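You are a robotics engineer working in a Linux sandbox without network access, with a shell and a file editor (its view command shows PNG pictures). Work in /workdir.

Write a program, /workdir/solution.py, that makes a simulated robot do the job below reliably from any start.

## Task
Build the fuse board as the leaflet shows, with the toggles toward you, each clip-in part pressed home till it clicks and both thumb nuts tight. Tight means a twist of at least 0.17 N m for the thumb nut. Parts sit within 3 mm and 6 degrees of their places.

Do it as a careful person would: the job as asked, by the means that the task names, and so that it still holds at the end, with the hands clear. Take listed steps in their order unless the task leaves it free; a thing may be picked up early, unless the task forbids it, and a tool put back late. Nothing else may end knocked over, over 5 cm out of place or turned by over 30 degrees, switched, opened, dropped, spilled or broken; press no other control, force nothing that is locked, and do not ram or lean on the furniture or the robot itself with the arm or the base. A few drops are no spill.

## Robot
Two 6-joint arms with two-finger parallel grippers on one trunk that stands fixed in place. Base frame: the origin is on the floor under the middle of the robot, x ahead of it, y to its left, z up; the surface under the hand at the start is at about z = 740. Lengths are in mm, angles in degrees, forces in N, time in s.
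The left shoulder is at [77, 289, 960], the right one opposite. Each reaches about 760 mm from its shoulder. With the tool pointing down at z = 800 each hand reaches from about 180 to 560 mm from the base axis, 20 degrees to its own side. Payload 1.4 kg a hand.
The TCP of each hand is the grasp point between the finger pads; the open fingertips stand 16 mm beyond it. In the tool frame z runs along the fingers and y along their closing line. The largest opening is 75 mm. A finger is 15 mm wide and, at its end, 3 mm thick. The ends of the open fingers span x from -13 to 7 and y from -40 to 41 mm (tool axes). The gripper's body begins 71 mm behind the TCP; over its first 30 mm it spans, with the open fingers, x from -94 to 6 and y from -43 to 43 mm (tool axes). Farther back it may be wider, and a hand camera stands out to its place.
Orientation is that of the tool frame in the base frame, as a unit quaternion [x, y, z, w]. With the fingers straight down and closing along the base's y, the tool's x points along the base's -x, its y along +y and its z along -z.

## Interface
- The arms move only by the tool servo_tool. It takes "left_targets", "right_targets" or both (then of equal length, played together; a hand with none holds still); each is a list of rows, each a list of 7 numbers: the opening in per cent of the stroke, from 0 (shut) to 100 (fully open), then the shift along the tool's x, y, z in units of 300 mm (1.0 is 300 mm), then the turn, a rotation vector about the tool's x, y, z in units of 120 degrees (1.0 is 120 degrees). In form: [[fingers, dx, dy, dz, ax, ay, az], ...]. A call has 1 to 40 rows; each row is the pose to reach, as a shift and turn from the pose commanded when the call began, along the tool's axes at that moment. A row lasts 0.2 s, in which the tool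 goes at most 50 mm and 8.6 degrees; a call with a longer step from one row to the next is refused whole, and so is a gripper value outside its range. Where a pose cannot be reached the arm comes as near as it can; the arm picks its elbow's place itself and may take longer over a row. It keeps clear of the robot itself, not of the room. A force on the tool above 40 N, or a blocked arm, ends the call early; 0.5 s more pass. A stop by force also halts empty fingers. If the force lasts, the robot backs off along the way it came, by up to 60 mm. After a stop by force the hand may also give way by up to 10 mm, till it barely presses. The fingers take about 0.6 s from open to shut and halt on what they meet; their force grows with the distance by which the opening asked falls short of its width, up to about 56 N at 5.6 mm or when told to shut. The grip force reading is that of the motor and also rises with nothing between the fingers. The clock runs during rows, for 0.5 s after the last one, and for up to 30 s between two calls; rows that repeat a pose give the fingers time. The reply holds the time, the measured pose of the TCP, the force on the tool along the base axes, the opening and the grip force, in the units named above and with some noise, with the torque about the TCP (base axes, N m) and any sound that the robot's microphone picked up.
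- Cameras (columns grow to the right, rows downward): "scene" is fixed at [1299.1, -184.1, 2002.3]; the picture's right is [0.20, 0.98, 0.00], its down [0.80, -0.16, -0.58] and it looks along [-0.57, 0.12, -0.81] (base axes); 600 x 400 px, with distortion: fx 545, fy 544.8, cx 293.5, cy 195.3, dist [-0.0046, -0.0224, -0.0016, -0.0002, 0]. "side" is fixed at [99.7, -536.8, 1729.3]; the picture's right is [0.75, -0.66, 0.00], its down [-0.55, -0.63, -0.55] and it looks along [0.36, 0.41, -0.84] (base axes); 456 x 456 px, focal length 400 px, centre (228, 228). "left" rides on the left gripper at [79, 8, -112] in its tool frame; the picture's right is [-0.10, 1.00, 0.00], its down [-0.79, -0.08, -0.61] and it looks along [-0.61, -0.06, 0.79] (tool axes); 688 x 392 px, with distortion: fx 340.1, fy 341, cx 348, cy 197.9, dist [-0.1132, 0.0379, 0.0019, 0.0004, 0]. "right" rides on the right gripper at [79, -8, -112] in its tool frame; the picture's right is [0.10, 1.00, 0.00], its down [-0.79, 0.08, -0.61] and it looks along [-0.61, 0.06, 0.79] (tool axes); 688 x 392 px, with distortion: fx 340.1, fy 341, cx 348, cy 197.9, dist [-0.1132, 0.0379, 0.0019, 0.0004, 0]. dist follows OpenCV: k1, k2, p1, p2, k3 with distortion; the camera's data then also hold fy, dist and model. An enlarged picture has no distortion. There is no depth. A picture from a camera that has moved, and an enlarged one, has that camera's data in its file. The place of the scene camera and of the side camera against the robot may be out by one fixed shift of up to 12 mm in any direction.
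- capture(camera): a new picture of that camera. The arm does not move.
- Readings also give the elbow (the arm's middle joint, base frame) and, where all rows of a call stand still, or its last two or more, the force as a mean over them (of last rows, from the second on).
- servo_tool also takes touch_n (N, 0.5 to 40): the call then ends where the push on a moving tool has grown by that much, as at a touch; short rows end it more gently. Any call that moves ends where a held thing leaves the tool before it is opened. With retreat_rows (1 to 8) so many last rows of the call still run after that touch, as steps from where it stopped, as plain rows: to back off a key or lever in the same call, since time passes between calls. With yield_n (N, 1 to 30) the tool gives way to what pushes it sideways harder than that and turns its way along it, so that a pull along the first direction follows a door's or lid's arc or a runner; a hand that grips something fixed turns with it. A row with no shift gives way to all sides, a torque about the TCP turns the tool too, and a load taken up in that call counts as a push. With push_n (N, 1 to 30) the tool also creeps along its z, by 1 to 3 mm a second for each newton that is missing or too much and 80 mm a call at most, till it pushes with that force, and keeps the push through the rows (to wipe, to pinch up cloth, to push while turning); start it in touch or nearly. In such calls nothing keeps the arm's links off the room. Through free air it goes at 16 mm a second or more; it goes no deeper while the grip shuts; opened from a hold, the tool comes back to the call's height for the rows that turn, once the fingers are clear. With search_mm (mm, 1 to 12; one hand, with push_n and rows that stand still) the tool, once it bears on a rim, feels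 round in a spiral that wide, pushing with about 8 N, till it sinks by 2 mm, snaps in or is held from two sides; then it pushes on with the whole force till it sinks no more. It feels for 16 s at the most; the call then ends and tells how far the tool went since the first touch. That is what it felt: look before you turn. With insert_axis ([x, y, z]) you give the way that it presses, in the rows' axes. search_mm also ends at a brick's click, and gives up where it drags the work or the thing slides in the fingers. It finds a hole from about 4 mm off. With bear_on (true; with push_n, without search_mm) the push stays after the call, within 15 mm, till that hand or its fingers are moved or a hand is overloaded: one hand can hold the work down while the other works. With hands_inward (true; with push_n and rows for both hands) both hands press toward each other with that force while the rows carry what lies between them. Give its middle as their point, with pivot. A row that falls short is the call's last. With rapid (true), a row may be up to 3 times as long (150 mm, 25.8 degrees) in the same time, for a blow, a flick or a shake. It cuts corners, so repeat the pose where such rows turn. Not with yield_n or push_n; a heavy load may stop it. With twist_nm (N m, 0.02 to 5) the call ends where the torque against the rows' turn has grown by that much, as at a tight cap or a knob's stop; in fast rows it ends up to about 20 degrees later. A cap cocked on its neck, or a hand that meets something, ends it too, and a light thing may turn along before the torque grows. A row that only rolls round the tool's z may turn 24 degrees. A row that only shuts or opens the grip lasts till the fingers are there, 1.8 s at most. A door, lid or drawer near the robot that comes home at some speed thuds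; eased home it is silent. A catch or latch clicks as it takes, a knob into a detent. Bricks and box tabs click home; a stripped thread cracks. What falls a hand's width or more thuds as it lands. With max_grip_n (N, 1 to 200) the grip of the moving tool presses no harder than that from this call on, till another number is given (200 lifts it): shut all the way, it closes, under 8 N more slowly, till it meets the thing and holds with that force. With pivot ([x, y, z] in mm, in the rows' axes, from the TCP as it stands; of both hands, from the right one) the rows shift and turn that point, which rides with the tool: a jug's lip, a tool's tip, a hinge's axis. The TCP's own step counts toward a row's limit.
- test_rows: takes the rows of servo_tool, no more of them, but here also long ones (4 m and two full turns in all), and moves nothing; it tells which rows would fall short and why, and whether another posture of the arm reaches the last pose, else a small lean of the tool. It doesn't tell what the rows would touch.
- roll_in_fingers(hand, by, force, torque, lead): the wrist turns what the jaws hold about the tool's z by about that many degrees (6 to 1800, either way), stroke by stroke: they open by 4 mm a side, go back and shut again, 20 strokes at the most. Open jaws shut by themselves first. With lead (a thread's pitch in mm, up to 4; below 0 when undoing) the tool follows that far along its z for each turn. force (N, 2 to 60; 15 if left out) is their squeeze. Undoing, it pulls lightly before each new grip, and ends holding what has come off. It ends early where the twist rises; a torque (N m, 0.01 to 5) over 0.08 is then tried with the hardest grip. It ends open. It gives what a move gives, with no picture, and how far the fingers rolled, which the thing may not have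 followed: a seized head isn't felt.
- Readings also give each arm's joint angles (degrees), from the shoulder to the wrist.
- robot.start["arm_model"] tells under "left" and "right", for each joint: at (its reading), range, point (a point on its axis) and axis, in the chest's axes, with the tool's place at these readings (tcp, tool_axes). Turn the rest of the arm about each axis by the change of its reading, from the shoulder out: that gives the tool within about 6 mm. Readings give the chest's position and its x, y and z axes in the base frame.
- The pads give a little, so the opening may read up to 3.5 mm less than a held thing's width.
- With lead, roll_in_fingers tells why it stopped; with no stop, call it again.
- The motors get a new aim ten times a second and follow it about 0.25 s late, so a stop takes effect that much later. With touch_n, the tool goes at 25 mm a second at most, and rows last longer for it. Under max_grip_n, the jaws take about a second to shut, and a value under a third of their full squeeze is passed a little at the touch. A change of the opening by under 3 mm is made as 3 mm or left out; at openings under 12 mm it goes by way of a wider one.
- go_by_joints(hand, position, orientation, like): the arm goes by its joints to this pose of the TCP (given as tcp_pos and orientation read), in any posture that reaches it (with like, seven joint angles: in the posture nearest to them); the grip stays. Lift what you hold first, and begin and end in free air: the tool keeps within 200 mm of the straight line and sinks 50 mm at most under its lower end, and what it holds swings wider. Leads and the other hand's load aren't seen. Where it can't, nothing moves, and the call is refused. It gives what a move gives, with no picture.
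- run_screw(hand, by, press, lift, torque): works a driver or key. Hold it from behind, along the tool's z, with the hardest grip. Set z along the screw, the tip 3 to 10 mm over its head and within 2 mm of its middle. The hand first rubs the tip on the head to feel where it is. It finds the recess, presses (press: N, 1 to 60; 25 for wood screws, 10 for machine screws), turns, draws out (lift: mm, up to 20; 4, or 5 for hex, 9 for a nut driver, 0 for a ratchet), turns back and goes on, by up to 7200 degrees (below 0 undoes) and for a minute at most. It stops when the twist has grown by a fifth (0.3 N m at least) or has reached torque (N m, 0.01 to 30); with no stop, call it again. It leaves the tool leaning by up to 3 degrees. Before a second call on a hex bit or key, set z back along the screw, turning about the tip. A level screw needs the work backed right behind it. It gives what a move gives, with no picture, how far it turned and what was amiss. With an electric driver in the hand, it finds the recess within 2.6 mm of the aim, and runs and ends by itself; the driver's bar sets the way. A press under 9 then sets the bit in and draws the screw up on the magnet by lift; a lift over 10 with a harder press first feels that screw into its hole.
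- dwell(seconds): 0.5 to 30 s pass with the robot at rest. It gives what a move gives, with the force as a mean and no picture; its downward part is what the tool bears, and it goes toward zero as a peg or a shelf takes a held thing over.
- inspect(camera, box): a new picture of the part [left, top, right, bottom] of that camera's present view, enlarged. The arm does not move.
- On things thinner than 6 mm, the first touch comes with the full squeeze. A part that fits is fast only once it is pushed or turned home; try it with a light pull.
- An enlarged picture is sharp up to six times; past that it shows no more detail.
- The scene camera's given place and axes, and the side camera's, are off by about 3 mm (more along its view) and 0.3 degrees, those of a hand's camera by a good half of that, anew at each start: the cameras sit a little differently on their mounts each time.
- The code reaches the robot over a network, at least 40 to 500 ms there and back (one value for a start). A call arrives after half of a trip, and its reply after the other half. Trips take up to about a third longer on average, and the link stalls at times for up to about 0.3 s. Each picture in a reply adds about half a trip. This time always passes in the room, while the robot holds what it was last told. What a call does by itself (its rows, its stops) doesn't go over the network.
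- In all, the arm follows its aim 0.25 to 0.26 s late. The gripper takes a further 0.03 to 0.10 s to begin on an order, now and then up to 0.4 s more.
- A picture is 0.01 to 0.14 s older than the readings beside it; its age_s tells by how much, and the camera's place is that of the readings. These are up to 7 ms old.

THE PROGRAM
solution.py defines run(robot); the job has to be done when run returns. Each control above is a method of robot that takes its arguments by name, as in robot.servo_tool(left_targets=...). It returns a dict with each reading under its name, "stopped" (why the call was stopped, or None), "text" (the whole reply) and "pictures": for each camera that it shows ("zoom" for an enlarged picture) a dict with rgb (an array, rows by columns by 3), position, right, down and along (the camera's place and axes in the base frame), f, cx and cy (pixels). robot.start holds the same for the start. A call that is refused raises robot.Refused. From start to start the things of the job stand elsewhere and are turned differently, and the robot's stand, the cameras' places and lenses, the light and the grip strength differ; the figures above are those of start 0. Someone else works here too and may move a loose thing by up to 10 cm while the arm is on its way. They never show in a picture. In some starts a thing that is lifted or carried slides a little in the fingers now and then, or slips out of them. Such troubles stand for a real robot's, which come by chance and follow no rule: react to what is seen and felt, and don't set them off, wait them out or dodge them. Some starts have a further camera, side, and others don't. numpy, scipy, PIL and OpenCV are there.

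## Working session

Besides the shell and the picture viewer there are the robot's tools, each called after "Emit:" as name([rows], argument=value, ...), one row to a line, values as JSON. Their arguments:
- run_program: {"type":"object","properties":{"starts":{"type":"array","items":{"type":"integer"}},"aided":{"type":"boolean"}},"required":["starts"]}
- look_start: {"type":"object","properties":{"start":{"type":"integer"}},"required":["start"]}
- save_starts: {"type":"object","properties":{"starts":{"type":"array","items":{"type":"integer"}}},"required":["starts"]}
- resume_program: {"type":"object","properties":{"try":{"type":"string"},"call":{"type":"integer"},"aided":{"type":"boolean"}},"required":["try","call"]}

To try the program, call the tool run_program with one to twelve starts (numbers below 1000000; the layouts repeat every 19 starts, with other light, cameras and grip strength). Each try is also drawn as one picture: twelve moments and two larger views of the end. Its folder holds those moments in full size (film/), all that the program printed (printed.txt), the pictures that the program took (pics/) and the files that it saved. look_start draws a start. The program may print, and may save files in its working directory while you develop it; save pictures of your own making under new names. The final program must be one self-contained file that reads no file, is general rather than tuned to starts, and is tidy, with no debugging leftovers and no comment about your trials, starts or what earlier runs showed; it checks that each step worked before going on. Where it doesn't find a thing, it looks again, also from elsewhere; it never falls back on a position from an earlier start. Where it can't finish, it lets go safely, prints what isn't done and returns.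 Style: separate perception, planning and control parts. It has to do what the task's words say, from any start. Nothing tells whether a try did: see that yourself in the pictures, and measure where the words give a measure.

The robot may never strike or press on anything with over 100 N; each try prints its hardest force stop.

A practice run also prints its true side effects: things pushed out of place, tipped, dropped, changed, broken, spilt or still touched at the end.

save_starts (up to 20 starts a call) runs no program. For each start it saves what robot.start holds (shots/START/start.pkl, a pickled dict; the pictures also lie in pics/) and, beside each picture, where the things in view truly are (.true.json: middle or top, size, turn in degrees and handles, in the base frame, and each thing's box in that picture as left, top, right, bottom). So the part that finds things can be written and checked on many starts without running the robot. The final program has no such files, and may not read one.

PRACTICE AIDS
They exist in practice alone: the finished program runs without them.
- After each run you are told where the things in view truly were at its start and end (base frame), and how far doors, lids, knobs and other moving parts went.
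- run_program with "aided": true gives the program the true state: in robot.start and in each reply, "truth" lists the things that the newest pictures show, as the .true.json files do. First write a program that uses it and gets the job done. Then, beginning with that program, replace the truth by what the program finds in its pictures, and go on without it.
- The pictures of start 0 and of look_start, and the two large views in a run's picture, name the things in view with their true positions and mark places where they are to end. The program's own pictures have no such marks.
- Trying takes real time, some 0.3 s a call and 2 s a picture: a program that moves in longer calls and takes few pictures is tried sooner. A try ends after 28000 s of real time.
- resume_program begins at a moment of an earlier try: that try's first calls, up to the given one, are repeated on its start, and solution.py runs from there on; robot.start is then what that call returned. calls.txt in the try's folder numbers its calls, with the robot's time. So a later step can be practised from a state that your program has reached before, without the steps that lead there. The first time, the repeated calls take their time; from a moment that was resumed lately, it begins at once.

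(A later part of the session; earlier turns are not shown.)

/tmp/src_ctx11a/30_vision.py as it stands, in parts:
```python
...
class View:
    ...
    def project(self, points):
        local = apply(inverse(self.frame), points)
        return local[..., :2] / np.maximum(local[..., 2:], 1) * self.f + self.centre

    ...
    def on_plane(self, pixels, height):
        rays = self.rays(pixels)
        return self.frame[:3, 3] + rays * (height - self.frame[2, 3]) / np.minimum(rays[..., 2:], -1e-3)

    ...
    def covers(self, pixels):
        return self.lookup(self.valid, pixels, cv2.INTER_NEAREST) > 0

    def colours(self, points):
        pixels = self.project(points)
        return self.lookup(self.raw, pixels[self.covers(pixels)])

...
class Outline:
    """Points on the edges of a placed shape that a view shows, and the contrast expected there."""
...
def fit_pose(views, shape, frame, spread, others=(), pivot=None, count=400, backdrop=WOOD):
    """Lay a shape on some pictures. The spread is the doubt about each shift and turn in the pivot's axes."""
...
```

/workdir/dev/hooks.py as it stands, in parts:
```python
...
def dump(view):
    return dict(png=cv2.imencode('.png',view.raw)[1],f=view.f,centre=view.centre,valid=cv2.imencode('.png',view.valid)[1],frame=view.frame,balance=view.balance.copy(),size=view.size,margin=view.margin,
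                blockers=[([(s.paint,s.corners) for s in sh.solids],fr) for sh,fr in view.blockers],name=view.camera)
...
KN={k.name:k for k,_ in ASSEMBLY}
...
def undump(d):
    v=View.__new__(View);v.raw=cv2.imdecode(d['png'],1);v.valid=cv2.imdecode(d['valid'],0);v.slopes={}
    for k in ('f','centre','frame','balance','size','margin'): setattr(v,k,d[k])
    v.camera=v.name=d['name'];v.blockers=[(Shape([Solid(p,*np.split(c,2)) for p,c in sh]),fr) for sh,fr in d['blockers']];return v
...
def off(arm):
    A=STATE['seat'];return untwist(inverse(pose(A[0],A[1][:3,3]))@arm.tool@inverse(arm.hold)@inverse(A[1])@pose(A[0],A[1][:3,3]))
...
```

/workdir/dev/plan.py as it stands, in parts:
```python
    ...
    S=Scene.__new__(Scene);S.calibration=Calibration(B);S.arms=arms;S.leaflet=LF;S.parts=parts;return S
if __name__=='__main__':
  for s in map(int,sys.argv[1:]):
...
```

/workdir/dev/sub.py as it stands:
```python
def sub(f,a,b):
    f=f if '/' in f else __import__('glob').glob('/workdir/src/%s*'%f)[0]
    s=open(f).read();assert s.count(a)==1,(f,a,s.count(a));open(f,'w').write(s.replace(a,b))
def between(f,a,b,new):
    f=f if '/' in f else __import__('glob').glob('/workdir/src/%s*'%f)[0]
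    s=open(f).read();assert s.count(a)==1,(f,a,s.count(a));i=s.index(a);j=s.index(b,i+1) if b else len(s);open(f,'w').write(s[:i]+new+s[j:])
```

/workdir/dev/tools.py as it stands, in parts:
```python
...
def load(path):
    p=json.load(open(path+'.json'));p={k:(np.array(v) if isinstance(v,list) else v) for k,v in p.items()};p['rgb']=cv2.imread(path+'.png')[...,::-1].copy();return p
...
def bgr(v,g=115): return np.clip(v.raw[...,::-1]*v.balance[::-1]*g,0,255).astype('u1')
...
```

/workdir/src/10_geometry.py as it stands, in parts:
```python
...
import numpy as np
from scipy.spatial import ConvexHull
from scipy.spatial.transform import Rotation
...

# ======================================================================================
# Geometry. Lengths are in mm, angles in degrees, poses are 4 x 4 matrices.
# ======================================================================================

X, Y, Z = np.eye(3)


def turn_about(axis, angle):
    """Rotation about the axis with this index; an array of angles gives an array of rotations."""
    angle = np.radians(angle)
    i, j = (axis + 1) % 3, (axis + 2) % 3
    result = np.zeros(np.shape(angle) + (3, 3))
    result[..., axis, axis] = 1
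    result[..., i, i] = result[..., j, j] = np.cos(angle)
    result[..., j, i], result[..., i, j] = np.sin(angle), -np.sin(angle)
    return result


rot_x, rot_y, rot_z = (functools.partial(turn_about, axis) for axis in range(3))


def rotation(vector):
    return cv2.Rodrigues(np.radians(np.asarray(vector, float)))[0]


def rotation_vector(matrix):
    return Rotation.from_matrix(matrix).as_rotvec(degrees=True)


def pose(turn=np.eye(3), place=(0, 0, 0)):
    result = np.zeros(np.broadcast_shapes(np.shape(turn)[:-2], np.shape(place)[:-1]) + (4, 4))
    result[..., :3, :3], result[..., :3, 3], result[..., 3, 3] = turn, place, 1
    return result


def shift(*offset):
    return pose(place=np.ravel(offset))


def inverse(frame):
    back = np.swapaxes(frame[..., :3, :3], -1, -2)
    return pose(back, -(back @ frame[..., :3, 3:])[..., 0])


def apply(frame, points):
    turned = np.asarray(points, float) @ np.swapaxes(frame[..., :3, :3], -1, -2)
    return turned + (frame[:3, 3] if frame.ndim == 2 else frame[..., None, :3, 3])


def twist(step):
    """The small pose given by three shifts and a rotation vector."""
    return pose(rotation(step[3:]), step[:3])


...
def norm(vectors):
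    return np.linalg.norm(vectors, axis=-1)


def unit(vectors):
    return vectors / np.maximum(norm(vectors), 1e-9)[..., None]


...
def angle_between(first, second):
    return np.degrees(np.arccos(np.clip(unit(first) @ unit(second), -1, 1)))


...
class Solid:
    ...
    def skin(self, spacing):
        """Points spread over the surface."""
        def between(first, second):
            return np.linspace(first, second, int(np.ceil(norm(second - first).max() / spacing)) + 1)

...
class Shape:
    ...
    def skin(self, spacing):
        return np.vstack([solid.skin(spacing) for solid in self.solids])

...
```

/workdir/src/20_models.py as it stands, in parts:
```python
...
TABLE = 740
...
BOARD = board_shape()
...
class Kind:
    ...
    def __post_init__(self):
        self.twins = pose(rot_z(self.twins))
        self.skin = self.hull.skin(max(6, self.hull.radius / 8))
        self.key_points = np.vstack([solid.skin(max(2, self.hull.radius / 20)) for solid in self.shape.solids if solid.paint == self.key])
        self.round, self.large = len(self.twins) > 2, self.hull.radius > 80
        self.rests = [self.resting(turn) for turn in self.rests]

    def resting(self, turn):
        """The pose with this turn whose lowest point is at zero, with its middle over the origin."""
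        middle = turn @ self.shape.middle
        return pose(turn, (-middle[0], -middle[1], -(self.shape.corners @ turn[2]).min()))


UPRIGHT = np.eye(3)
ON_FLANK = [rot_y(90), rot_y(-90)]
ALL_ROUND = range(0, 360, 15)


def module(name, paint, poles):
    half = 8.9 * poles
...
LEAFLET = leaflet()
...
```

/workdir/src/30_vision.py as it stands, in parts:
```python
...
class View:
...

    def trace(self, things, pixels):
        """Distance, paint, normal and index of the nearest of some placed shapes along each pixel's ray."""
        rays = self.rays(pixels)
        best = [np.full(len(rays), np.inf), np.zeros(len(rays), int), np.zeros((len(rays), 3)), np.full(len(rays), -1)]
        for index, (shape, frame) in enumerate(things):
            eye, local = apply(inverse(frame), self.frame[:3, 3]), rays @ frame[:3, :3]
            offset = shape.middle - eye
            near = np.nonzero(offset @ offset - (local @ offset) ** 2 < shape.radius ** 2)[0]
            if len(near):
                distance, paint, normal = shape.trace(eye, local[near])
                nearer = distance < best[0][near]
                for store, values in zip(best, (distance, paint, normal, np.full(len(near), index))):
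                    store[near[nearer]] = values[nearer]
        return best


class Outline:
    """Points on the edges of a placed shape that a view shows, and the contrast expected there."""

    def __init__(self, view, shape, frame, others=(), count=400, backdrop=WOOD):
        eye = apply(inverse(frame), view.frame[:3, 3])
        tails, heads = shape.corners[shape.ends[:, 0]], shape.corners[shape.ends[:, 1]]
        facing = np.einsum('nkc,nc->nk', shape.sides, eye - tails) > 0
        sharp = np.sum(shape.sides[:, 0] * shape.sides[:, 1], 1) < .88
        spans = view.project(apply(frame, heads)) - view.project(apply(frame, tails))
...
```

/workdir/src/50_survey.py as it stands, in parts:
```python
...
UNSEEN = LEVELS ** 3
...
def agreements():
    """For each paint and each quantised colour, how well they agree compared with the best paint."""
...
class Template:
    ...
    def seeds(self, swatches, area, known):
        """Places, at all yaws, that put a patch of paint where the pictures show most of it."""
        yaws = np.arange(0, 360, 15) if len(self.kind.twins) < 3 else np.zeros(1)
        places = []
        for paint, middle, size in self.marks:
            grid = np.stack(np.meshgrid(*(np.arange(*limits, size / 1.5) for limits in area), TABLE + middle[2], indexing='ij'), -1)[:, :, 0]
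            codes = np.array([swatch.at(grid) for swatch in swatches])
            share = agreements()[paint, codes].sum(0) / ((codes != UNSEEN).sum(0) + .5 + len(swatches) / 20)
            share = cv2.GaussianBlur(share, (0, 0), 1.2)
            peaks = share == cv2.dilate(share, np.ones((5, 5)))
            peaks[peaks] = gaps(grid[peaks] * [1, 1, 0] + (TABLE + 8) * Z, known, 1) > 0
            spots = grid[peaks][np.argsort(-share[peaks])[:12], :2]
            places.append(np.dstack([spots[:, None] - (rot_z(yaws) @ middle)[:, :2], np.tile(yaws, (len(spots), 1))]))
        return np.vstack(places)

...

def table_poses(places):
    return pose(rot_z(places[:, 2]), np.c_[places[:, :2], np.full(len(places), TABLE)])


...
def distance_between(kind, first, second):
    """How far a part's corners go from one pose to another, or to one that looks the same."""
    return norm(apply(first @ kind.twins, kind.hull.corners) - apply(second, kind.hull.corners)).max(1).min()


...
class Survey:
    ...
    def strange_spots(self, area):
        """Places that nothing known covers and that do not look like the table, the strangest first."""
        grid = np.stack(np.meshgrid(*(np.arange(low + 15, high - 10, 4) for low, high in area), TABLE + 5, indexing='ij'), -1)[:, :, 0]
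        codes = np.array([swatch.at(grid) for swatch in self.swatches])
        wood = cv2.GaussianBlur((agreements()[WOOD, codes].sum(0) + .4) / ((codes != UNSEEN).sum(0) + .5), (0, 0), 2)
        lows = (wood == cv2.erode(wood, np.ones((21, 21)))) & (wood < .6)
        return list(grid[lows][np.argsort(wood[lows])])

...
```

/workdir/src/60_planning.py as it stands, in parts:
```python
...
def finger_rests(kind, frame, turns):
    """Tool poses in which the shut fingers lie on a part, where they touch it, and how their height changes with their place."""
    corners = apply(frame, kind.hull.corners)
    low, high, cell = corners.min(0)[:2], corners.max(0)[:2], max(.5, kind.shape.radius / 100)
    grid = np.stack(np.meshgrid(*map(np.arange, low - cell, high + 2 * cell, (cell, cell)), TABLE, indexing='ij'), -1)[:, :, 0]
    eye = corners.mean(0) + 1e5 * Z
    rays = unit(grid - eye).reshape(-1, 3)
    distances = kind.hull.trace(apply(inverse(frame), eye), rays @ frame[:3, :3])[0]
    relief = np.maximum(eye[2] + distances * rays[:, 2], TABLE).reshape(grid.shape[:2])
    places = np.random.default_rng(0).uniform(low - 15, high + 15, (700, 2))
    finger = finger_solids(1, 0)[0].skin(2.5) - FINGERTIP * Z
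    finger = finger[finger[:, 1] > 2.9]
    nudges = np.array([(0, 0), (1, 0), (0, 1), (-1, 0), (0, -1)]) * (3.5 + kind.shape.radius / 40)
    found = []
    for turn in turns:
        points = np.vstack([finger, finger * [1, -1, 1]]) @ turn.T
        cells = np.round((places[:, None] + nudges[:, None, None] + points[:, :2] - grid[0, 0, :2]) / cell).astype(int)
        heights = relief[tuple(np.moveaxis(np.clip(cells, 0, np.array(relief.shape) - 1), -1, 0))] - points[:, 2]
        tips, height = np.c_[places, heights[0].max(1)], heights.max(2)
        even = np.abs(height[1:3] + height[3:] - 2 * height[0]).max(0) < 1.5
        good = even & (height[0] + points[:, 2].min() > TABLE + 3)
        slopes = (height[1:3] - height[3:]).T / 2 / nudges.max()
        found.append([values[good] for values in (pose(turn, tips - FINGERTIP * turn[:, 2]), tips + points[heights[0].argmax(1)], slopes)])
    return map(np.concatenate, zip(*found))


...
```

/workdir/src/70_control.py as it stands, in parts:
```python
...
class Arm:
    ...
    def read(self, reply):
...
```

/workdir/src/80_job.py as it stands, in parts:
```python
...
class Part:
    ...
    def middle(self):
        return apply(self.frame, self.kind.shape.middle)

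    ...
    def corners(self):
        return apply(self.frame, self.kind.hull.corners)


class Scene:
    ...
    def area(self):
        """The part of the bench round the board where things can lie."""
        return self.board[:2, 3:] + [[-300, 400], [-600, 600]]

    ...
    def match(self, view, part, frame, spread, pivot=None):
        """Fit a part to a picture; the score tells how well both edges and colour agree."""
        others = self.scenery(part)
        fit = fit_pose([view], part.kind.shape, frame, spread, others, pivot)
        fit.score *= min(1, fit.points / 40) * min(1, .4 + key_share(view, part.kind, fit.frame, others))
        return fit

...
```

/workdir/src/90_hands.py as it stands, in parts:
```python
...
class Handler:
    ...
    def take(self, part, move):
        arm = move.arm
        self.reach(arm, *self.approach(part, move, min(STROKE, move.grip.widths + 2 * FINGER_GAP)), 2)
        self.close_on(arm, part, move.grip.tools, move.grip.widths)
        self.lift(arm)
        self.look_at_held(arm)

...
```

```bash
cd /workdir; cat > /tmp/e.py <<'EOF'
exec(open('dev/sub.py').read())
between('30','''    def trace(self, things, pixels):''','''class Outline:''','''    def trace(self, things, pixels):
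        return trace(things, self.frame[:3, 3], self.rays(pixels))


''')
open('src/10_geometry.py','a').write('''

def trace(things, eye, rays):
    """Distance, paint, normal and index of the nearest of some placed shapes along unit rays from an eye."""
    best = [np.full(len(rays), np.inf), np.zeros(len(rays), int), np.zeros((len(rays), 3)), np.full(len(rays), -1)]
    for index, (shape, frame) in enumerate(things):
        start, local = apply(inverse(frame), eye), rays @ frame[:3, :3]
        offset = shape.middle - start
        near = np.nonzero(offset @ offset - (local @ offset) ** 2 < shape.radius ** 2)[0]
        for chunk in np.array_split(near, len(near) // 8000 + 1) if len(near) else ():
            distance, paint, normal = shape.trace(start, local[chunk])
            nearer = distance < best[0][chunk]
            for store, values in zip(best, (distance, paint, normal, np.full(len(chunk), index))):
                store[chunk[nearer]] = values[nearer]
    return best
''')
sub('20','''        self.rests = [self.resting(turn) for turn in self.rests]
''','''        self.rests = [self.resting(turn) for turn in self.rests]
        facets = np.unique(ConvexHull(self.shape.corners).equations.round(4), axis=0)
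        self.ups, self.heights = -facets[:, :3], -facets[:, :3] @ self.shape.middle - facets[:, 3]
''')
sub('20','''-(self.shape.corners @ turn[2]).min()))
''','''-(self.shape.corners @ turn[2]).min()))

    def settled(self, frame, within=20):
        """The pose in which the part comes to lie on the table, from one that is off it by so many degrees at most."""
        tilts = angle_between(self.ups, frame[2, :3])
        best = np.argmin(self.heights + 1e-3 * tilts + 1e3 * (tilts > max(within, tilts.min())))
        turn = rotation(unit(np.cross(frame[:3, :3] @ self.ups[best], Z)) * tilts[best]) @ frame[:3, :3]
        return shift(*apply(frame, self.shape.middle)[:2], TABLE) @ self.resting(turn)
''')
between('60','''    low, high, cell = corners.min(0)[:2]''','''    places = np.random''','''    low, high = corners.min(0)[:2], corners.max(0)[:2]
    relief = Relief([(kind.hull, frame)], np.c_[low, high], max(.5, kind.shape.radius / 100))
''')
between('60','''        cells = np.round((places[:, None] + nudges''','''        tips, height =''','''        heights = relief.at(places[:, None] + nudges[:, None, None] + points[:, :2]) - points[:, 2]
''')
open('src/55_fallen.py','w').write('''

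# ======================================================================================
# Perception: finding one part that may lie anywhere and in any way, as after a fall
# ======================================================================================

class Relief:
    """The heights of some placed shapes over an area of the table."""

    def __init__(self, things, area, cell):
        self.origin, self.cell = area[:, 0] - cell, cell
        self.grid = table_grid(area + [-cell, 2 * cell], cell, 0)
        eye = self.grid.mean((0, 1)) + 1e5 * Z
        rays = unit(self.grid - eye).reshape(-1, 3)
        self.heights = np.maximum(eye[2] + trace(things, eye, rays)[0] * rays[:, 2], TABLE).reshape(self.grid.shape[:2])

    def at(self, points):
        cells = np.clip(np.round((points[..., :2] - self.origin) / self.cell).astype(int), 0, np.array(self.heights.shape) - 1)
        return self.heights[cells[..., 0], cells[..., 1]]


class Surprise(Swatch):
    """A view's colours, set against those that the known things would give it."""

    def __init__(self, view, known, area):
        super().__init__(view)
        height, width = self.codes.shape
        step = int(np.clip(view.f / (view.frame[2, 3] - TABLE) * 2.5, 3, 6))
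        pixels = np.stack(np.meshgrid(np.arange(0, width, step), np.arange(0, height, step)), -1) + (step - 1) / 2
        distance, paint, _, owner = (values.reshape(*pixels.shape[:2], -1)[..., 0] for values in view.trace(known, pixels.reshape(-1, 2)))
        ground = view.on_plane(pixels, TABLE)[..., :2]
        beyond = (owner < 0) & np.any((ground < area[:, 0]) | (ground > area[:, 1] + (100, 0)), -1)

        def enlarged(image):
            return cv2.dilate(image.astype(np.float32), np.ones((3, 3))).repeat(step, 0).repeat(step, 1)[:height, :width]

        self.codes[enlarged(beyond | np.isin(owner, [k for k, (shape, _) in enumerate(known) if shape is LEAFLET.shape])) > 0] = UNSEEN
        self.depths = enlarged(np.minimum(distance, 1e4))
        self.usual = functools.reduce(np.maximum, (enlarged(paint == each) * agreements()[each][self.codes] for each in np.unique(paint)))

    def judge(self, points, paints):
        """Whether some painted points can be seen, how well they agree with the picture, and how well the known things do there."""
        pixels = np.clip(self.view.project(points) + .5, 0, np.array(self.codes.shape[::-1]) - 1).astype(int)
        index = pixels[..., 1] * self.codes.shape[1] + pixels[..., 0]
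        codes = self.codes.take(index)
        seen = (codes != UNSEEN) & (norm(points - self.view.frame[:3, 3]) < self.depths.take(index) + 2)
        return seen, agreements()[paints, codes], self.usual.take(index)


@functools.cache
def speckles(kind):
    """Points all over a kind of part with their normals and paints, and the share that each has in a score."""
    random, shape, hits = np.random.default_rng(0), kind.shape, []
    for eye in shape.middle + 1500 * unit(random.normal(size=(60, 3))):
        rays = unit(random.uniform(shape.low, shape.high, (400, 3)) - eye)
        distance, paint, normal = shape.trace(eye, rays)
        hits.append(np.c_[eye + np.minimum(distance, 1e4)[:, None] * rays, normal, paint][np.isfinite(distance)])
    hits = random.permutation(np.vstack(hits))
    groups = [hits[hits[:, 6] == paint] for paint in np.unique(hits[:, 6])]
    sizes = np.array([np.sqrt(len(group) / len(hits)) + .4 * (group[0, 6] == kind.key) for group in groups])
    points, normals, paints = np.split(np.vstack([group[:int(150 * size / sizes.sum())] for group, size in zip(groups, sizes)]), (3, 6), 1)
    return points, normals, paints[:, 0].astype(int)


class Hunt:
    """Pictures in which one part is looked for among the known things."""

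    def __init__(self, kind, views, known, area):
        self.kind, self.known, self.area = kind, known, area
        self.surprises = [Surprise(view, known, area) for view in views]
        self.points, self.normals, self.paints = speckles(kind)
        self.relief = Relief(known, area, 3)
        self.relief.heights = cv2.erode(self.relief.heights, np.ones((3, 3)))
        self.feet = np.vstack([kind.hull.corners, kind.skin[::len(kind.skin) // 60 + 1]])

    def seeds(self):
        """The places in the air over the known things that look most like the part's telling paint."""
        floor = np.dstack([self.relief.grid[..., :2], self.relief.heights])[::2, ::2]
        grid = floor[:, :, None] + np.arange(4, min(2 * self.kind.shape.radius, 90), 6)[:, None] * Z
        gains, counts = np.zeros((2, *grid.shape[:3]))
        for surprise in self.surprises:
            near = surprise.view.covers(surprise.view.project(floor))
            seen, agreed, usual = surprise.judge(grid[near], self.kind.key)
            gains[near] += seen * (agreed - usual)
            counts[near] += seen
        gains = ndimage.gaussian_filter(gains / (counts + 2), self.kind.key_points.std(0).min() / 12, mode='nearest')
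        peaks = (gains == ndimage.maximum_filter(gains, 7)) & (gains > max(.02, gains.max() / 3))
        return grid[peaks][np.argsort(-gains[peaks])[:4]]

    def landed(self, frames):
        """The same poses, raised or lowered to lie on the known things."""
        feet = apply(frames, self.feet)
        drop = (feet[..., 2] - self.relief.at(feet)).min(1)
        return pose(frames[:, :3, :3], frames[:, :3, 3] - np.outer(drop - np.clip(drop, 0, 5), Z))

    def gains(self, frames):
        """How much better the pictures are explained with the part at each of some poses."""
        points, total = apply(frames, self.points), np.zeros(len(frames))
        for surprise in self.surprises:
            near = np.nonzero(surprise.view.covers(surprise.view.project(points[:, 0])) | self.kind.large)[0]
            sights = unit(apply(inverse(frames[near]), surprise.view.frame[None, :3, 3])[:, 0] - self.kind.shape.middle)
            seen, agreed, usual = surprise.judge(points[near], self.paints)
            total[near] += np.mean(np.maximum(sights @ self.normals.T, 0) * seen * (agreed - usual), 1)
        return total

    def guesses(self, seed):
        """Some different poses that put the telling paint near a place and suit the pictures' colours."""
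        kind, random = self.kind, np.random.default_rng(0)
        lying = np.unique([kind.settled(pose(turn), 40)[2, :3].round(1) for turn in Rotation.random(60, random_state=0).as_matrix()], axis=0)
        lying = [kind.settled(pose(Rotation.align_vectors([Z], [up])[0].as_matrix()), 10)[:3, :3] for up in lying]
        turns = np.vstack([(rot_z(np.arange(0, 360, 15))[:, None] @ lying).reshape(-1, 3, 3), Rotation.random(1500, random_state=0).as_matrix()])
        keys = self.points[self.paints == kind.key]
        frames = self.landed(pose(turns, seed - np.einsum('nij,nj->ni', turns, random.choice(keys, len(turns)) / 2 + keys.mean(0) / 2)))
        frames = self.distinct(frames, 36, kind.shape.radius / 2)
        spread = np.repeat((2 + kind.shape.radius / 12, 10), 3)
        for shrink in .78 ** np.arange(8):
            steps = random.normal(size=(len(frames), 24, 6)) * spread * shrink * (np.arange(24) > 0)[:, None]
            pivots = shift(apply(frames, keys.mean(0)[None]))
            trials = self.landed((pivots @ twist(steps) @ inverse(pivots) @ frames[:, None]).reshape(-1, 4, 4)).reshape(len(frames), -1, 4, 4)
            frames = trials[np.arange(len(frames)), self.gains(trials.reshape(-1, 4, 4)).reshape(len(frames), -1).argmax(1)]
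        return frames

    def distinct(self, frames, count, apart):
        """The best few of some poses that differ."""
        chosen = []
        for frame in frames[np.argsort(-self.gains(frames))[:400]]:
            if len(chosen) < count and all(distance_between(self.kind, frame, other) > apart for other in chosen):
                chosen.append(frame)
        return np.array(chosen)
''')
sub('50','''def table_poses(places):''','''def table_grid(area, spacing, height):
    return np.stack(np.meshgrid(*(np.arange(*limits, spacing) for limits in area), TABLE + height, indexing='ij'), -1)[:, :, 0]


def table_poses(places):''')
sub('50',"np.stack(np.meshgrid(*(np.arange(*limits, size / 1.5) for limits in area), TABLE + middle[2], indexing='ij'), -1)[:, :, 0]","table_grid(area, size / 1.5, middle[2])")
sub('50',"np.stack(np.meshgrid(*(np.arange(low + 15, high - 10, 4) for low, high in area), TABLE + 5, indexing='ij'), -1)[:, :, 0]","table_grid(area + [15, -10], 4, 5)")
sub('10',"from scipy.spatial import ConvexHull","from scipy import ndimage\nfrom scipy.spatial import ConvexHull")
EOF
sed -n 1,10p src/10_geometry.py; sed -n 57,108p src/10_geometry.py; python3 /tmp/e.py
```

```text
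import contextlib
import functools
import itertools
from dataclasses import dataclass, field

import cv2
import numpy as np
from scipy.spatial import ConvexHull
from scipy.spatial.transform import Rotation

def pose(turn=np.eye(3), place=(0, 0, 0)):
    result = np.zeros(np.broadcast_shapes(np.shape(turn)[:-2], np.shape(place)[:-1]) + (4, 4))
    result[..., :3, :3], result[..., :3, 3], result[..., 3, 3] = turn, place, 1
    return result


def shift(*offset):
    return pose(place=np.ravel(offset))


def inverse(frame):
    back = np.swapaxes(frame[..., :3, :3], -1, -2)
    return pose(back, -(back @ frame[..., :3, 3:])[..., 0])


def apply(frame, points):
    turned = np.asarray(points, float) @ np.swapaxes(frame[..., :3, :3], -1, -2)
    return turned + (frame[:3, 3] if frame.ndim == 2 else frame[..., None, :3, 3])


def twist(step):
    """The small pose given by three shifts and a rotation vector."""
    return pose(rotation(step[3:]), step[:3])


def untwist(frame):
    return np.concatenate([frame[..., :3, 3], rotation_vector(frame[..., :3, :3])], -1)


def blend(first, second, share):
    return first @ twist(untwist(inverse(first) @ second) * share)


def norm(vectors):
    return np.linalg.norm(vectors, axis=-1)


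def unit(vectors):
    return vectors / np.maximum(norm(vectors), 1e-9)[..., None]


def heading(vector):
    return np.degrees(np.arctan2(vector[1], vector[0]))


def angle_between(first, second):
    return np.degrees(np.arccos(np.clip(unit(first) @ unit(second), -1, 1)))


def cube_round(point, radius):
    return point + radius * np.vstack([np.eye(3), -np.eye(3)])
```

```bash
cd /workdir; sed -n 44,55p src/10_geometry.py; cat > /tmp/e.py <<'EOF'
exec(open('dev/sub.py').read())
sub('10',"    return pose(rotation(step[3:]), step[:3])","    return pose(rotation(step[..., 3:]), step[..., :3])")
between('10','def rotation(vector):','def rotation_vector','''def rotation(vector):
    return Rotation.from_rotvec(np.radians(vector).reshape(-1, 3)).as_matrix().reshape(*np.shape(vector), 3)


''')
sub('55',"pivots = shift(apply(frames, keys.mean(0)[None]))","pivots = pose(place=apply(frames, keys.mean(0)[None]))")
open('src/55_fallen.py','a').write('''
    def check(self, frame):
        """A pose laid exactly on the pictures' edges, and how well edges and colours then agree."""
        kind, points = self.kind, apply(frame, self.points)
        sizes = [np.mean(surprise.judge(points, self.paints)[0]) ** 2 * surprise.view.f / norm(surprise.view.frame[:3, 3] - frame[:3, 3])
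                 for surprise in self.surprises]
        best = [self.surprises[index] for index in np.argsort(sizes)[::-1][:4] if sizes[index] >= .25 * max(sizes)]
        spread = np.repeat((1.5 + kind.shape.radius / 25, 6), 3)
        fit = fit_pose([surprise.view for surprise in best], kind.shape, frame, spread, self.known, count=120)
        points, sums = apply(fit.frame, self.points), np.zeros((3, len(self.points)))
        for surprise in best:
            seen, agreed, usual = surprise.judge(points, self.paints)
            weights = seen * np.maximum(np.sum(self.normals @ fit.frame[:3, :3].T * unit(surprise.view.frame[:3, 3] - points), 1), 0)
            sums += weights * np.array([np.ones(len(points)), agreed, agreed - usual])
        self.detail = (fit.score, sums[1].sum() / (sums[0].sum() + 3), sums[2].sum() / (sums[0].sum() + 3), fit.points, self.gains(fit.frame[None])[0])
        return fit.score * np.sqrt(max(sums[1].sum() + sums[2].sum(), 0) / (2 * sums[0].sum() + 6)), fit.frame

    def find(self):
        """The score and the pose of the best match."""
        guesses = [frame for seed in self.seeds() for frame in self.guesses(seed)]
        guesses = self.distinct(np.array(guesses), 10, 3 + self.kind.shape.radius / 6) if guesses else []
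        return max(map(self.check, guesses), key=lambda match: match[0], default=(0, None))
''')
EOF
python3 /tmp/e.py; cat > dev/fall.py <<'EOF'
exec(open('/workdir/dev/off.py').read())
import time
files=sorted(glob.glob('/workdir/runs/056_*/drop*.pkl'),key=lambda f:(f.split('/')[-2],int(f.split('drop')[-1][:-4])))
def case(i,nv=3):
    d=pickle.load(open(files[i],'rb'));views=[undump(v) for v in d['views']];kind=KN[d['kind']]
    known=[(BOARD,d['board']),(LEAFLET.shape,d['leaflet'])]+[(KN[n].shape,f) for n,f in d['parts']]
    return d,kind,views[:nv]+views[5:],known
if __name__=='__main__' and len(sys.argv)>1:
  os.makedirs('/tmp/fall',exist_ok=True)
  for i in eval(sys.argv[1]):
    if i>=len(files): break
    d,kind,views,known=case(i);t=time.time();full=d['board'][:2,3:]+[[-300,400],[-600,600]]
    area=np.clip(apply(d['dropped'],kind.shape.middle)[:2,None]+[-260,260],*full.T[...,None])
    H=Hunt(kind,views,known,area);t1=time.time();res=[];old=H.check
    def chk(f): r=old(f);res.append((r[0],H.detail,r[1]));return r
    H.check=chk;score,F=H.find();res.sort(key=lambda r:-r[0]);tr=d['truth']
    if F is None: print(i,kind.name,'NOTHING');continue
    mid=apply(F,kind.shape.middle);other=next((r[0] for r in res if distance_between(kind,r[2],F)>8),0)
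    print(i,kind.name[:14],'B' if d['on'] else 'T','%.2f/%.2f'%(score,other),np.round(res[0][1],2).tolist(),'z%.0f tilt%.0f'%(mid[2],np.degrees(np.arccos(F[2,2]))),
          ('ERR %s tilt %s'%((mid-tr['centre']).round().astype(int).tolist(),tr.get('tilt'))) if tr else '','d%.0f'%norm((mid-apply(d['dropped'],kind.shape.middle))[:2]),'%.0f+%.0fs'%(t1-t,time.time()-t1),flush=True)
    ims=[]
    for v in views[:4]:
        im=bgr(v)
        for p in Outline(v,kind.shape,F,known).pixels: cv2.circle(im,tuple(np.round(p*16).astype(int)),8,(0,0,255),-1,cv2.LINE_AA,4)
        c=v.project(mid);r=max(25,1.5*kind.shape.radius*v.f/norm(v.frame[:3,3]-mid));M=np.array([[75/r,0,75-c[0]*75/r],[0,75/r,75-c[1]*75/r]]);ims.append(cv2.warpAffine(im,M,(150,150)))
    im=np.hstack(ims[:3]);cv2.putText(im,'%d %.2f'%(i,score),(2,14),0,.55,(0,255,255),2);cv2.imwrite('/tmp/fall/%d.png'%i,im);pickle.dump((score,F,res),open('/tmp/fall/%d.pkl'%i,'wb'))
EOF
export OMP_NUM_THREADS=1 OPENBLAS_NUM_THREADS=1; (timeout 560 python3 dev/fall.py "range(0,28,2)" > /tmp/f0.txt 2>&1 &  timeout 560 python3 dev/fall.py "range(1,28,2)" > /tmp/f1.txt 2>&1; wait); cat /tmp/f0.txt /tmp/f1.txt | sort -n | cut -c1-150
```

```text
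    return result


rot_x, rot_y, rot_z = (functools.partial(turn_about, axis) for axis in range(3))


def rotation(vector):
    return cv2.Rodrigues(np.radians(np.asarray(vector, float)))[0]


def rotation_vector(matrix):
    return Rotation.from_matrix(matrix).as_rotvec(degrees=True)
0 blue terminal  B 0.44/0.39 [0.56, 0.77, 0.47, 633.0, 0.47] z769 tilt91 ERR [-1, 0, 0] tilt 90 d18 1+2s
1 grommet B 0.55/0.50 [0.58, 0.94, 0.85, 319.0, 0.49] z752 tilt1 ERR [-1, 0, 0] tilt 0 d184 1+2s
2 end stop B 0.33/0.27 [0.38, 0.86, 0.65, 726.0, 0.99] z753 tilt102 ERR [-1, 1, 0] tilt 100 d54 0+3s
3 red main switc B 0.35/0.08 [0.54, 0.83, 0.01, 386.0, 0.01] z781 tilt105 ERR [-1, 0, -1] tilt 105 d20 0+2s
4 purple breaker B 0.47/0.24 [0.54, 0.93, 0.6, 565.0, 0.87] z799 tilt7 ERR [-1, -1, 0] tilt 7 d36 0+2s
5 thumb nut B 0.38/0.38 [0.44, 0.8, 0.71, 282.0, 0.79] z745 tilt23  d141 0+1s
6 thumb nut T 0.45/0.29 [0.55, 0.71, 0.63, 375.0, 1.12] z743 tilt3  d49 0+2s
7 orange breaker T 0.52/0.31 [0.58, 0.88, 0.69, 524.0, 0.98] z748 tilt90 ERR [-1, -1, -1] tilt 90 d58 0+1s
8 green terminal T 0.51/0.42 [0.6, 0.75, 0.67, 617.0, 0.94] z745 tilt88 ERR [-1, -1, -2] tilt 90 d24 0+2s
9 clear cover T 0.37/0.36 [0.43, 0.88, 0.65, 891.0, 0.94] z763 tilt39  d24 0+2s
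10 blue terminal  B 0.49/0.40 [0.6, 0.78, 0.51, 552.0, 0.51] z768 tilt93 ERR [-1, 1, -1] tilt 92 d44 0+2s
11 grommet B 0.62/0.48 [0.64, 0.96, 0.88, 527.0, 1.3] z752 tilt2 ERR [-2, 1, 0] tilt 0 d2 0+2s
12 end stop B 0.47/0.30 [0.51, 0.91, 0.81, 674.0, 1.55] z743 tilt91 ERR [-2, -1, -2] tilt 90 d3 0+2s
13 black breaker B 0.56/0.14 [0.67, 0.78, 0.66, 181.0, 0.2] z781 tilt90 ERR [-1, 0, -1] tilt 90 d221 0+2s
14 thumb nut B 0.63/0.37 [0.71, 0.82, 0.76, 428.0, 1.33] z750 tilt43  d54 0+3s
15 grommet T 0.67/0.54 [0.7, 0.96, 0.86, 465.0, 0.94] z752 tilt4 ERR [-2, 1, 0] tilt 0 d82 0+1s
16 thumb nut T 0.50/0.41 [0.58, 0.82, 0.69, 377.0, 0.99] z750 tilt90  d31 0+1s
17 end stop T 0.41/0.30 [0.59, 0.55, 0.41, 696.0, 0.88] z745 tilt89 ERR [0, 0, 0] tilt 90 d30 0+2s
18 green terminal T 0.44/0.37 [0.56, 0.73, 0.49, 629.0, 0.6] z747 tilt90 ERR [1, 0, 0] tilt 90 d51 0+2s
19 clear cover T 0.43/0.42 [0.48, 0.87, 0.69, 947.0, 1.18] z754 tilt2  d37 0+2s
20 green terminal B 0.57/0.36 [0.67, 0.84, 0.6, 532.0, 0.95] z769 tilt90 ERR [-1, -1, 0] tilt 91 d31 0+2s
21 grommet B 0.46/0.44 [0.49, 0.94, 0.84, 556.0, 1.21] z751 tilt2 ERR [-1, -1, -1] tilt 0 d1 0+1s
22 end stop B 0.61/0.41 [0.64, 0.96, 0.87, 689.0, 1.71] z745 tilt91 ERR [-1, -1, 0] tilt 90 d4 0+2s
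23 red main switc B 0.60/0.48 [0.67, 0.88, 0.75, 445.0, 0.68] z757 tilt90 ERR [-1, -1, -1] tilt 90 d6 0+1s
24 black breaker B 0.39/0.18 [0.52, 0.81, 0.32, 493.0, 0.45] z802 tilt0 ERR [-1, 0, 1] tilt 0 d11 0+3s
25 grommet T 0.37/0.35 [0.4, 0.93, 0.79, 487.0, 1.01] z751 tilt102 ERR [-4, -1, -1] tilt 136 d31 0+2s
26 orange breaker T 0.28/0.19 [0.42, 0.49, 0.4, 114.0, 0.1] z759 tilt92 ERR [-228, -201, 10] tilt 90 d230 0+1s
27 clear cover T 0.32/0.31 [0.39, 0.73, 0.62, 941.0, 0.89] z754 tilt179  d18 0+3s
```

```bash
cd /workdir; export OMP_NUM_THREADS=1 OPENBLAS_NUM_THREADS=1; (timeout 560 python3 dev/fall.py "range(28,70,2)" > /tmp/f0.txt 2>&1 &  timeout 560 python3 dev/fall.py "range(29,70,2)" > /tmp/f1.txt 2>&1; wait); cat /tmp/f0.txt /tmp/f1.txt | sort -n | cut -c1-150; cat > dev/fm.py <<'EOF'
import sys,cv2,numpy as np
ims=[cv2.imread('/tmp/fall/%s.png'%a) for a in sys.argv[1:]]
while len(ims)%3: ims.append(ims[0]*0)
cv2.imwrite('/tmp/m.jpg',np.vstack([np.hstack(ims[i:i+3]) for i in range(0,len(ims),3)]),[1,92])
EOF
```

```text
28 blue terminal  B 0.46/0.46 [0.56, 0.79, 0.55, 555.0, 0.93] z768 tilt92 ERR [-2, -1, -1] tilt 90 d11 0+2s
29 grommet B 0.44/0.43 [0.47, 0.94, 0.83, 525.0, 1.2] z752 tilt105 ERR [-1, -2, 0] tilt 136 d31 0+2s
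30 end stop B 0.34/0.25 [0.39, 0.84, 0.7, 700.0, 1.07] z754 tilt98 ERR [-2, 0, 0] tilt 97 d53 0+2s
31 purple breaker B 0.58/0.17 [0.63, 0.89, 0.77, 347.0, 0.59] z777 tilt141 ERR [-2, -1, 0] tilt 141 d146 0+2s
32 thumb nut B 0.52/0.35 [0.56, 0.87, 0.83, 172.0, 0.44] z754 tilt95  d80 0+2s
33 grommet T 0.55/0.43 [0.57, 0.96, 0.87, 529.0, 1.08] z753 tilt93 ERR [-3, 0, -1] tilt 92 d45 0+2s
34 end stop T 0.39/0.28 [0.47, 0.78, 0.6, 707.0, 0.57] z758 tilt180 ERR [-3, -1, 0] tilt 180 d51 0+2s
35 orange breaker T 0.57/0.20 [0.62, 0.91, 0.78, 372.0, 0.71] z748 tilt90 ERR [-3, -1, -1] tilt 90 d74 0+1s
36 green terminal T 0.45/0.36 [0.52, 0.79, 0.69, 567.0, 0.75] z748 tilt99 ERR [-2, -1, 1] tilt 90 d9 0+3s
37 blue terminal  B 0.47/0.35 [0.61, 0.69, 0.48, 690.0, 0.6] z773 tilt7 ERR [-2, 0, 0] tilt 7 d58 0+3s
38 blue safety sw B 0.44/0.42 [0.66, 0.77, 0.09, 256.0, 0.12] z784 tilt89 ERR [-1, 0, -1] tilt 90 d66 0+3s
39 yellow breaker B 0.15/0.14 [0.21, 0.7, 0.23, 254.0, 0.03] z777 tilt137 ERR [347, 218, 28] tilt 90 d204 0+2s
40 thumb nut B 0.56/0.49 [0.63, 0.84, 0.77, 214.0, 0.4] z749 tilt179  d221 0+2s
41 thumb nut T 0.52/0.35 [0.6, 0.76, 0.7, 414.0, 1.17] z748 tilt1  d72 0+2s
42 end stop T 0.28/0.19 [0.43, 0.51, 0.34, 697.0, 0.55] z745 tilt97 ERR [0, -1, 0] tilt 90 d15 0+1s
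43 green terminal T 0.37/0.34 [0.47, 0.7, 0.55, 651.0, 0.98] z746 tilt89 ERR [0, -1, -1] tilt 90 d8 0+1s
44 clear cover T 0.43/0.43 [0.49, 0.87, 0.71, 883.0, 1.14] z754 tilt5  d27 0+2s
45 blue terminal  B 0.57/0.38 [0.66, 0.82, 0.65, 598.0, 0.86] z762 tilt77 ERR [-2, 1, 0] tilt 78 d28 0+2s
46 end stop B 0.47/0.34 [0.55, 0.76, 0.67, 447.0, 0.52] z745 tilt90 ERR [-3, 0, 0] tilt 90 d84 0+2s
47 blue safety sw B 0.56/0.23 [0.65, 0.81, 0.71, 396.0, 1.16] z782 tilt90 ERR [-1, -1, 0] tilt 90 d200 0+3s
48 black breaker B 0.56/0.33 [0.64, 0.86, 0.69, 212.0, 0.43] z749 tilt91 ERR [-2, -1, 0] tilt 90 d195 0+2s
49 thumb nut B 0.54/0.36 [0.61, 0.8, 0.74, 359.0, 0.86] z769 tilt89  d101 0+2s
50 thumb nut T 0.39/0.31 [0.46, 0.76, 0.68, 415.0, 1.07] z744 tilt1  d65 0+1s
51 orange breaker T 0.50/0.47 [0.59, 0.83, 0.61, 259.0, 0.33] z749 tilt91 ERR [-3, -1, 0] tilt 90 d168 0+1s
52 green terminal T 0.36/0.32 [0.47, 0.65, 0.53, 629.0, 0.7] z748 tilt90 ERR [-4, 0, 1] tilt 90 d55 0+2s
53 clear cover T 0.35/0.34 [0.4, 0.87, 0.67, 814.0, 1.02] z756 tilt5  d5 0+3s
```

```bash
cd /workdir; python3 dev/fm.py 5 6 14 16 32 40 41 49 50 25 29 36 9 19 27 44 53 3 31 38 45
```

```text
(no output)
```

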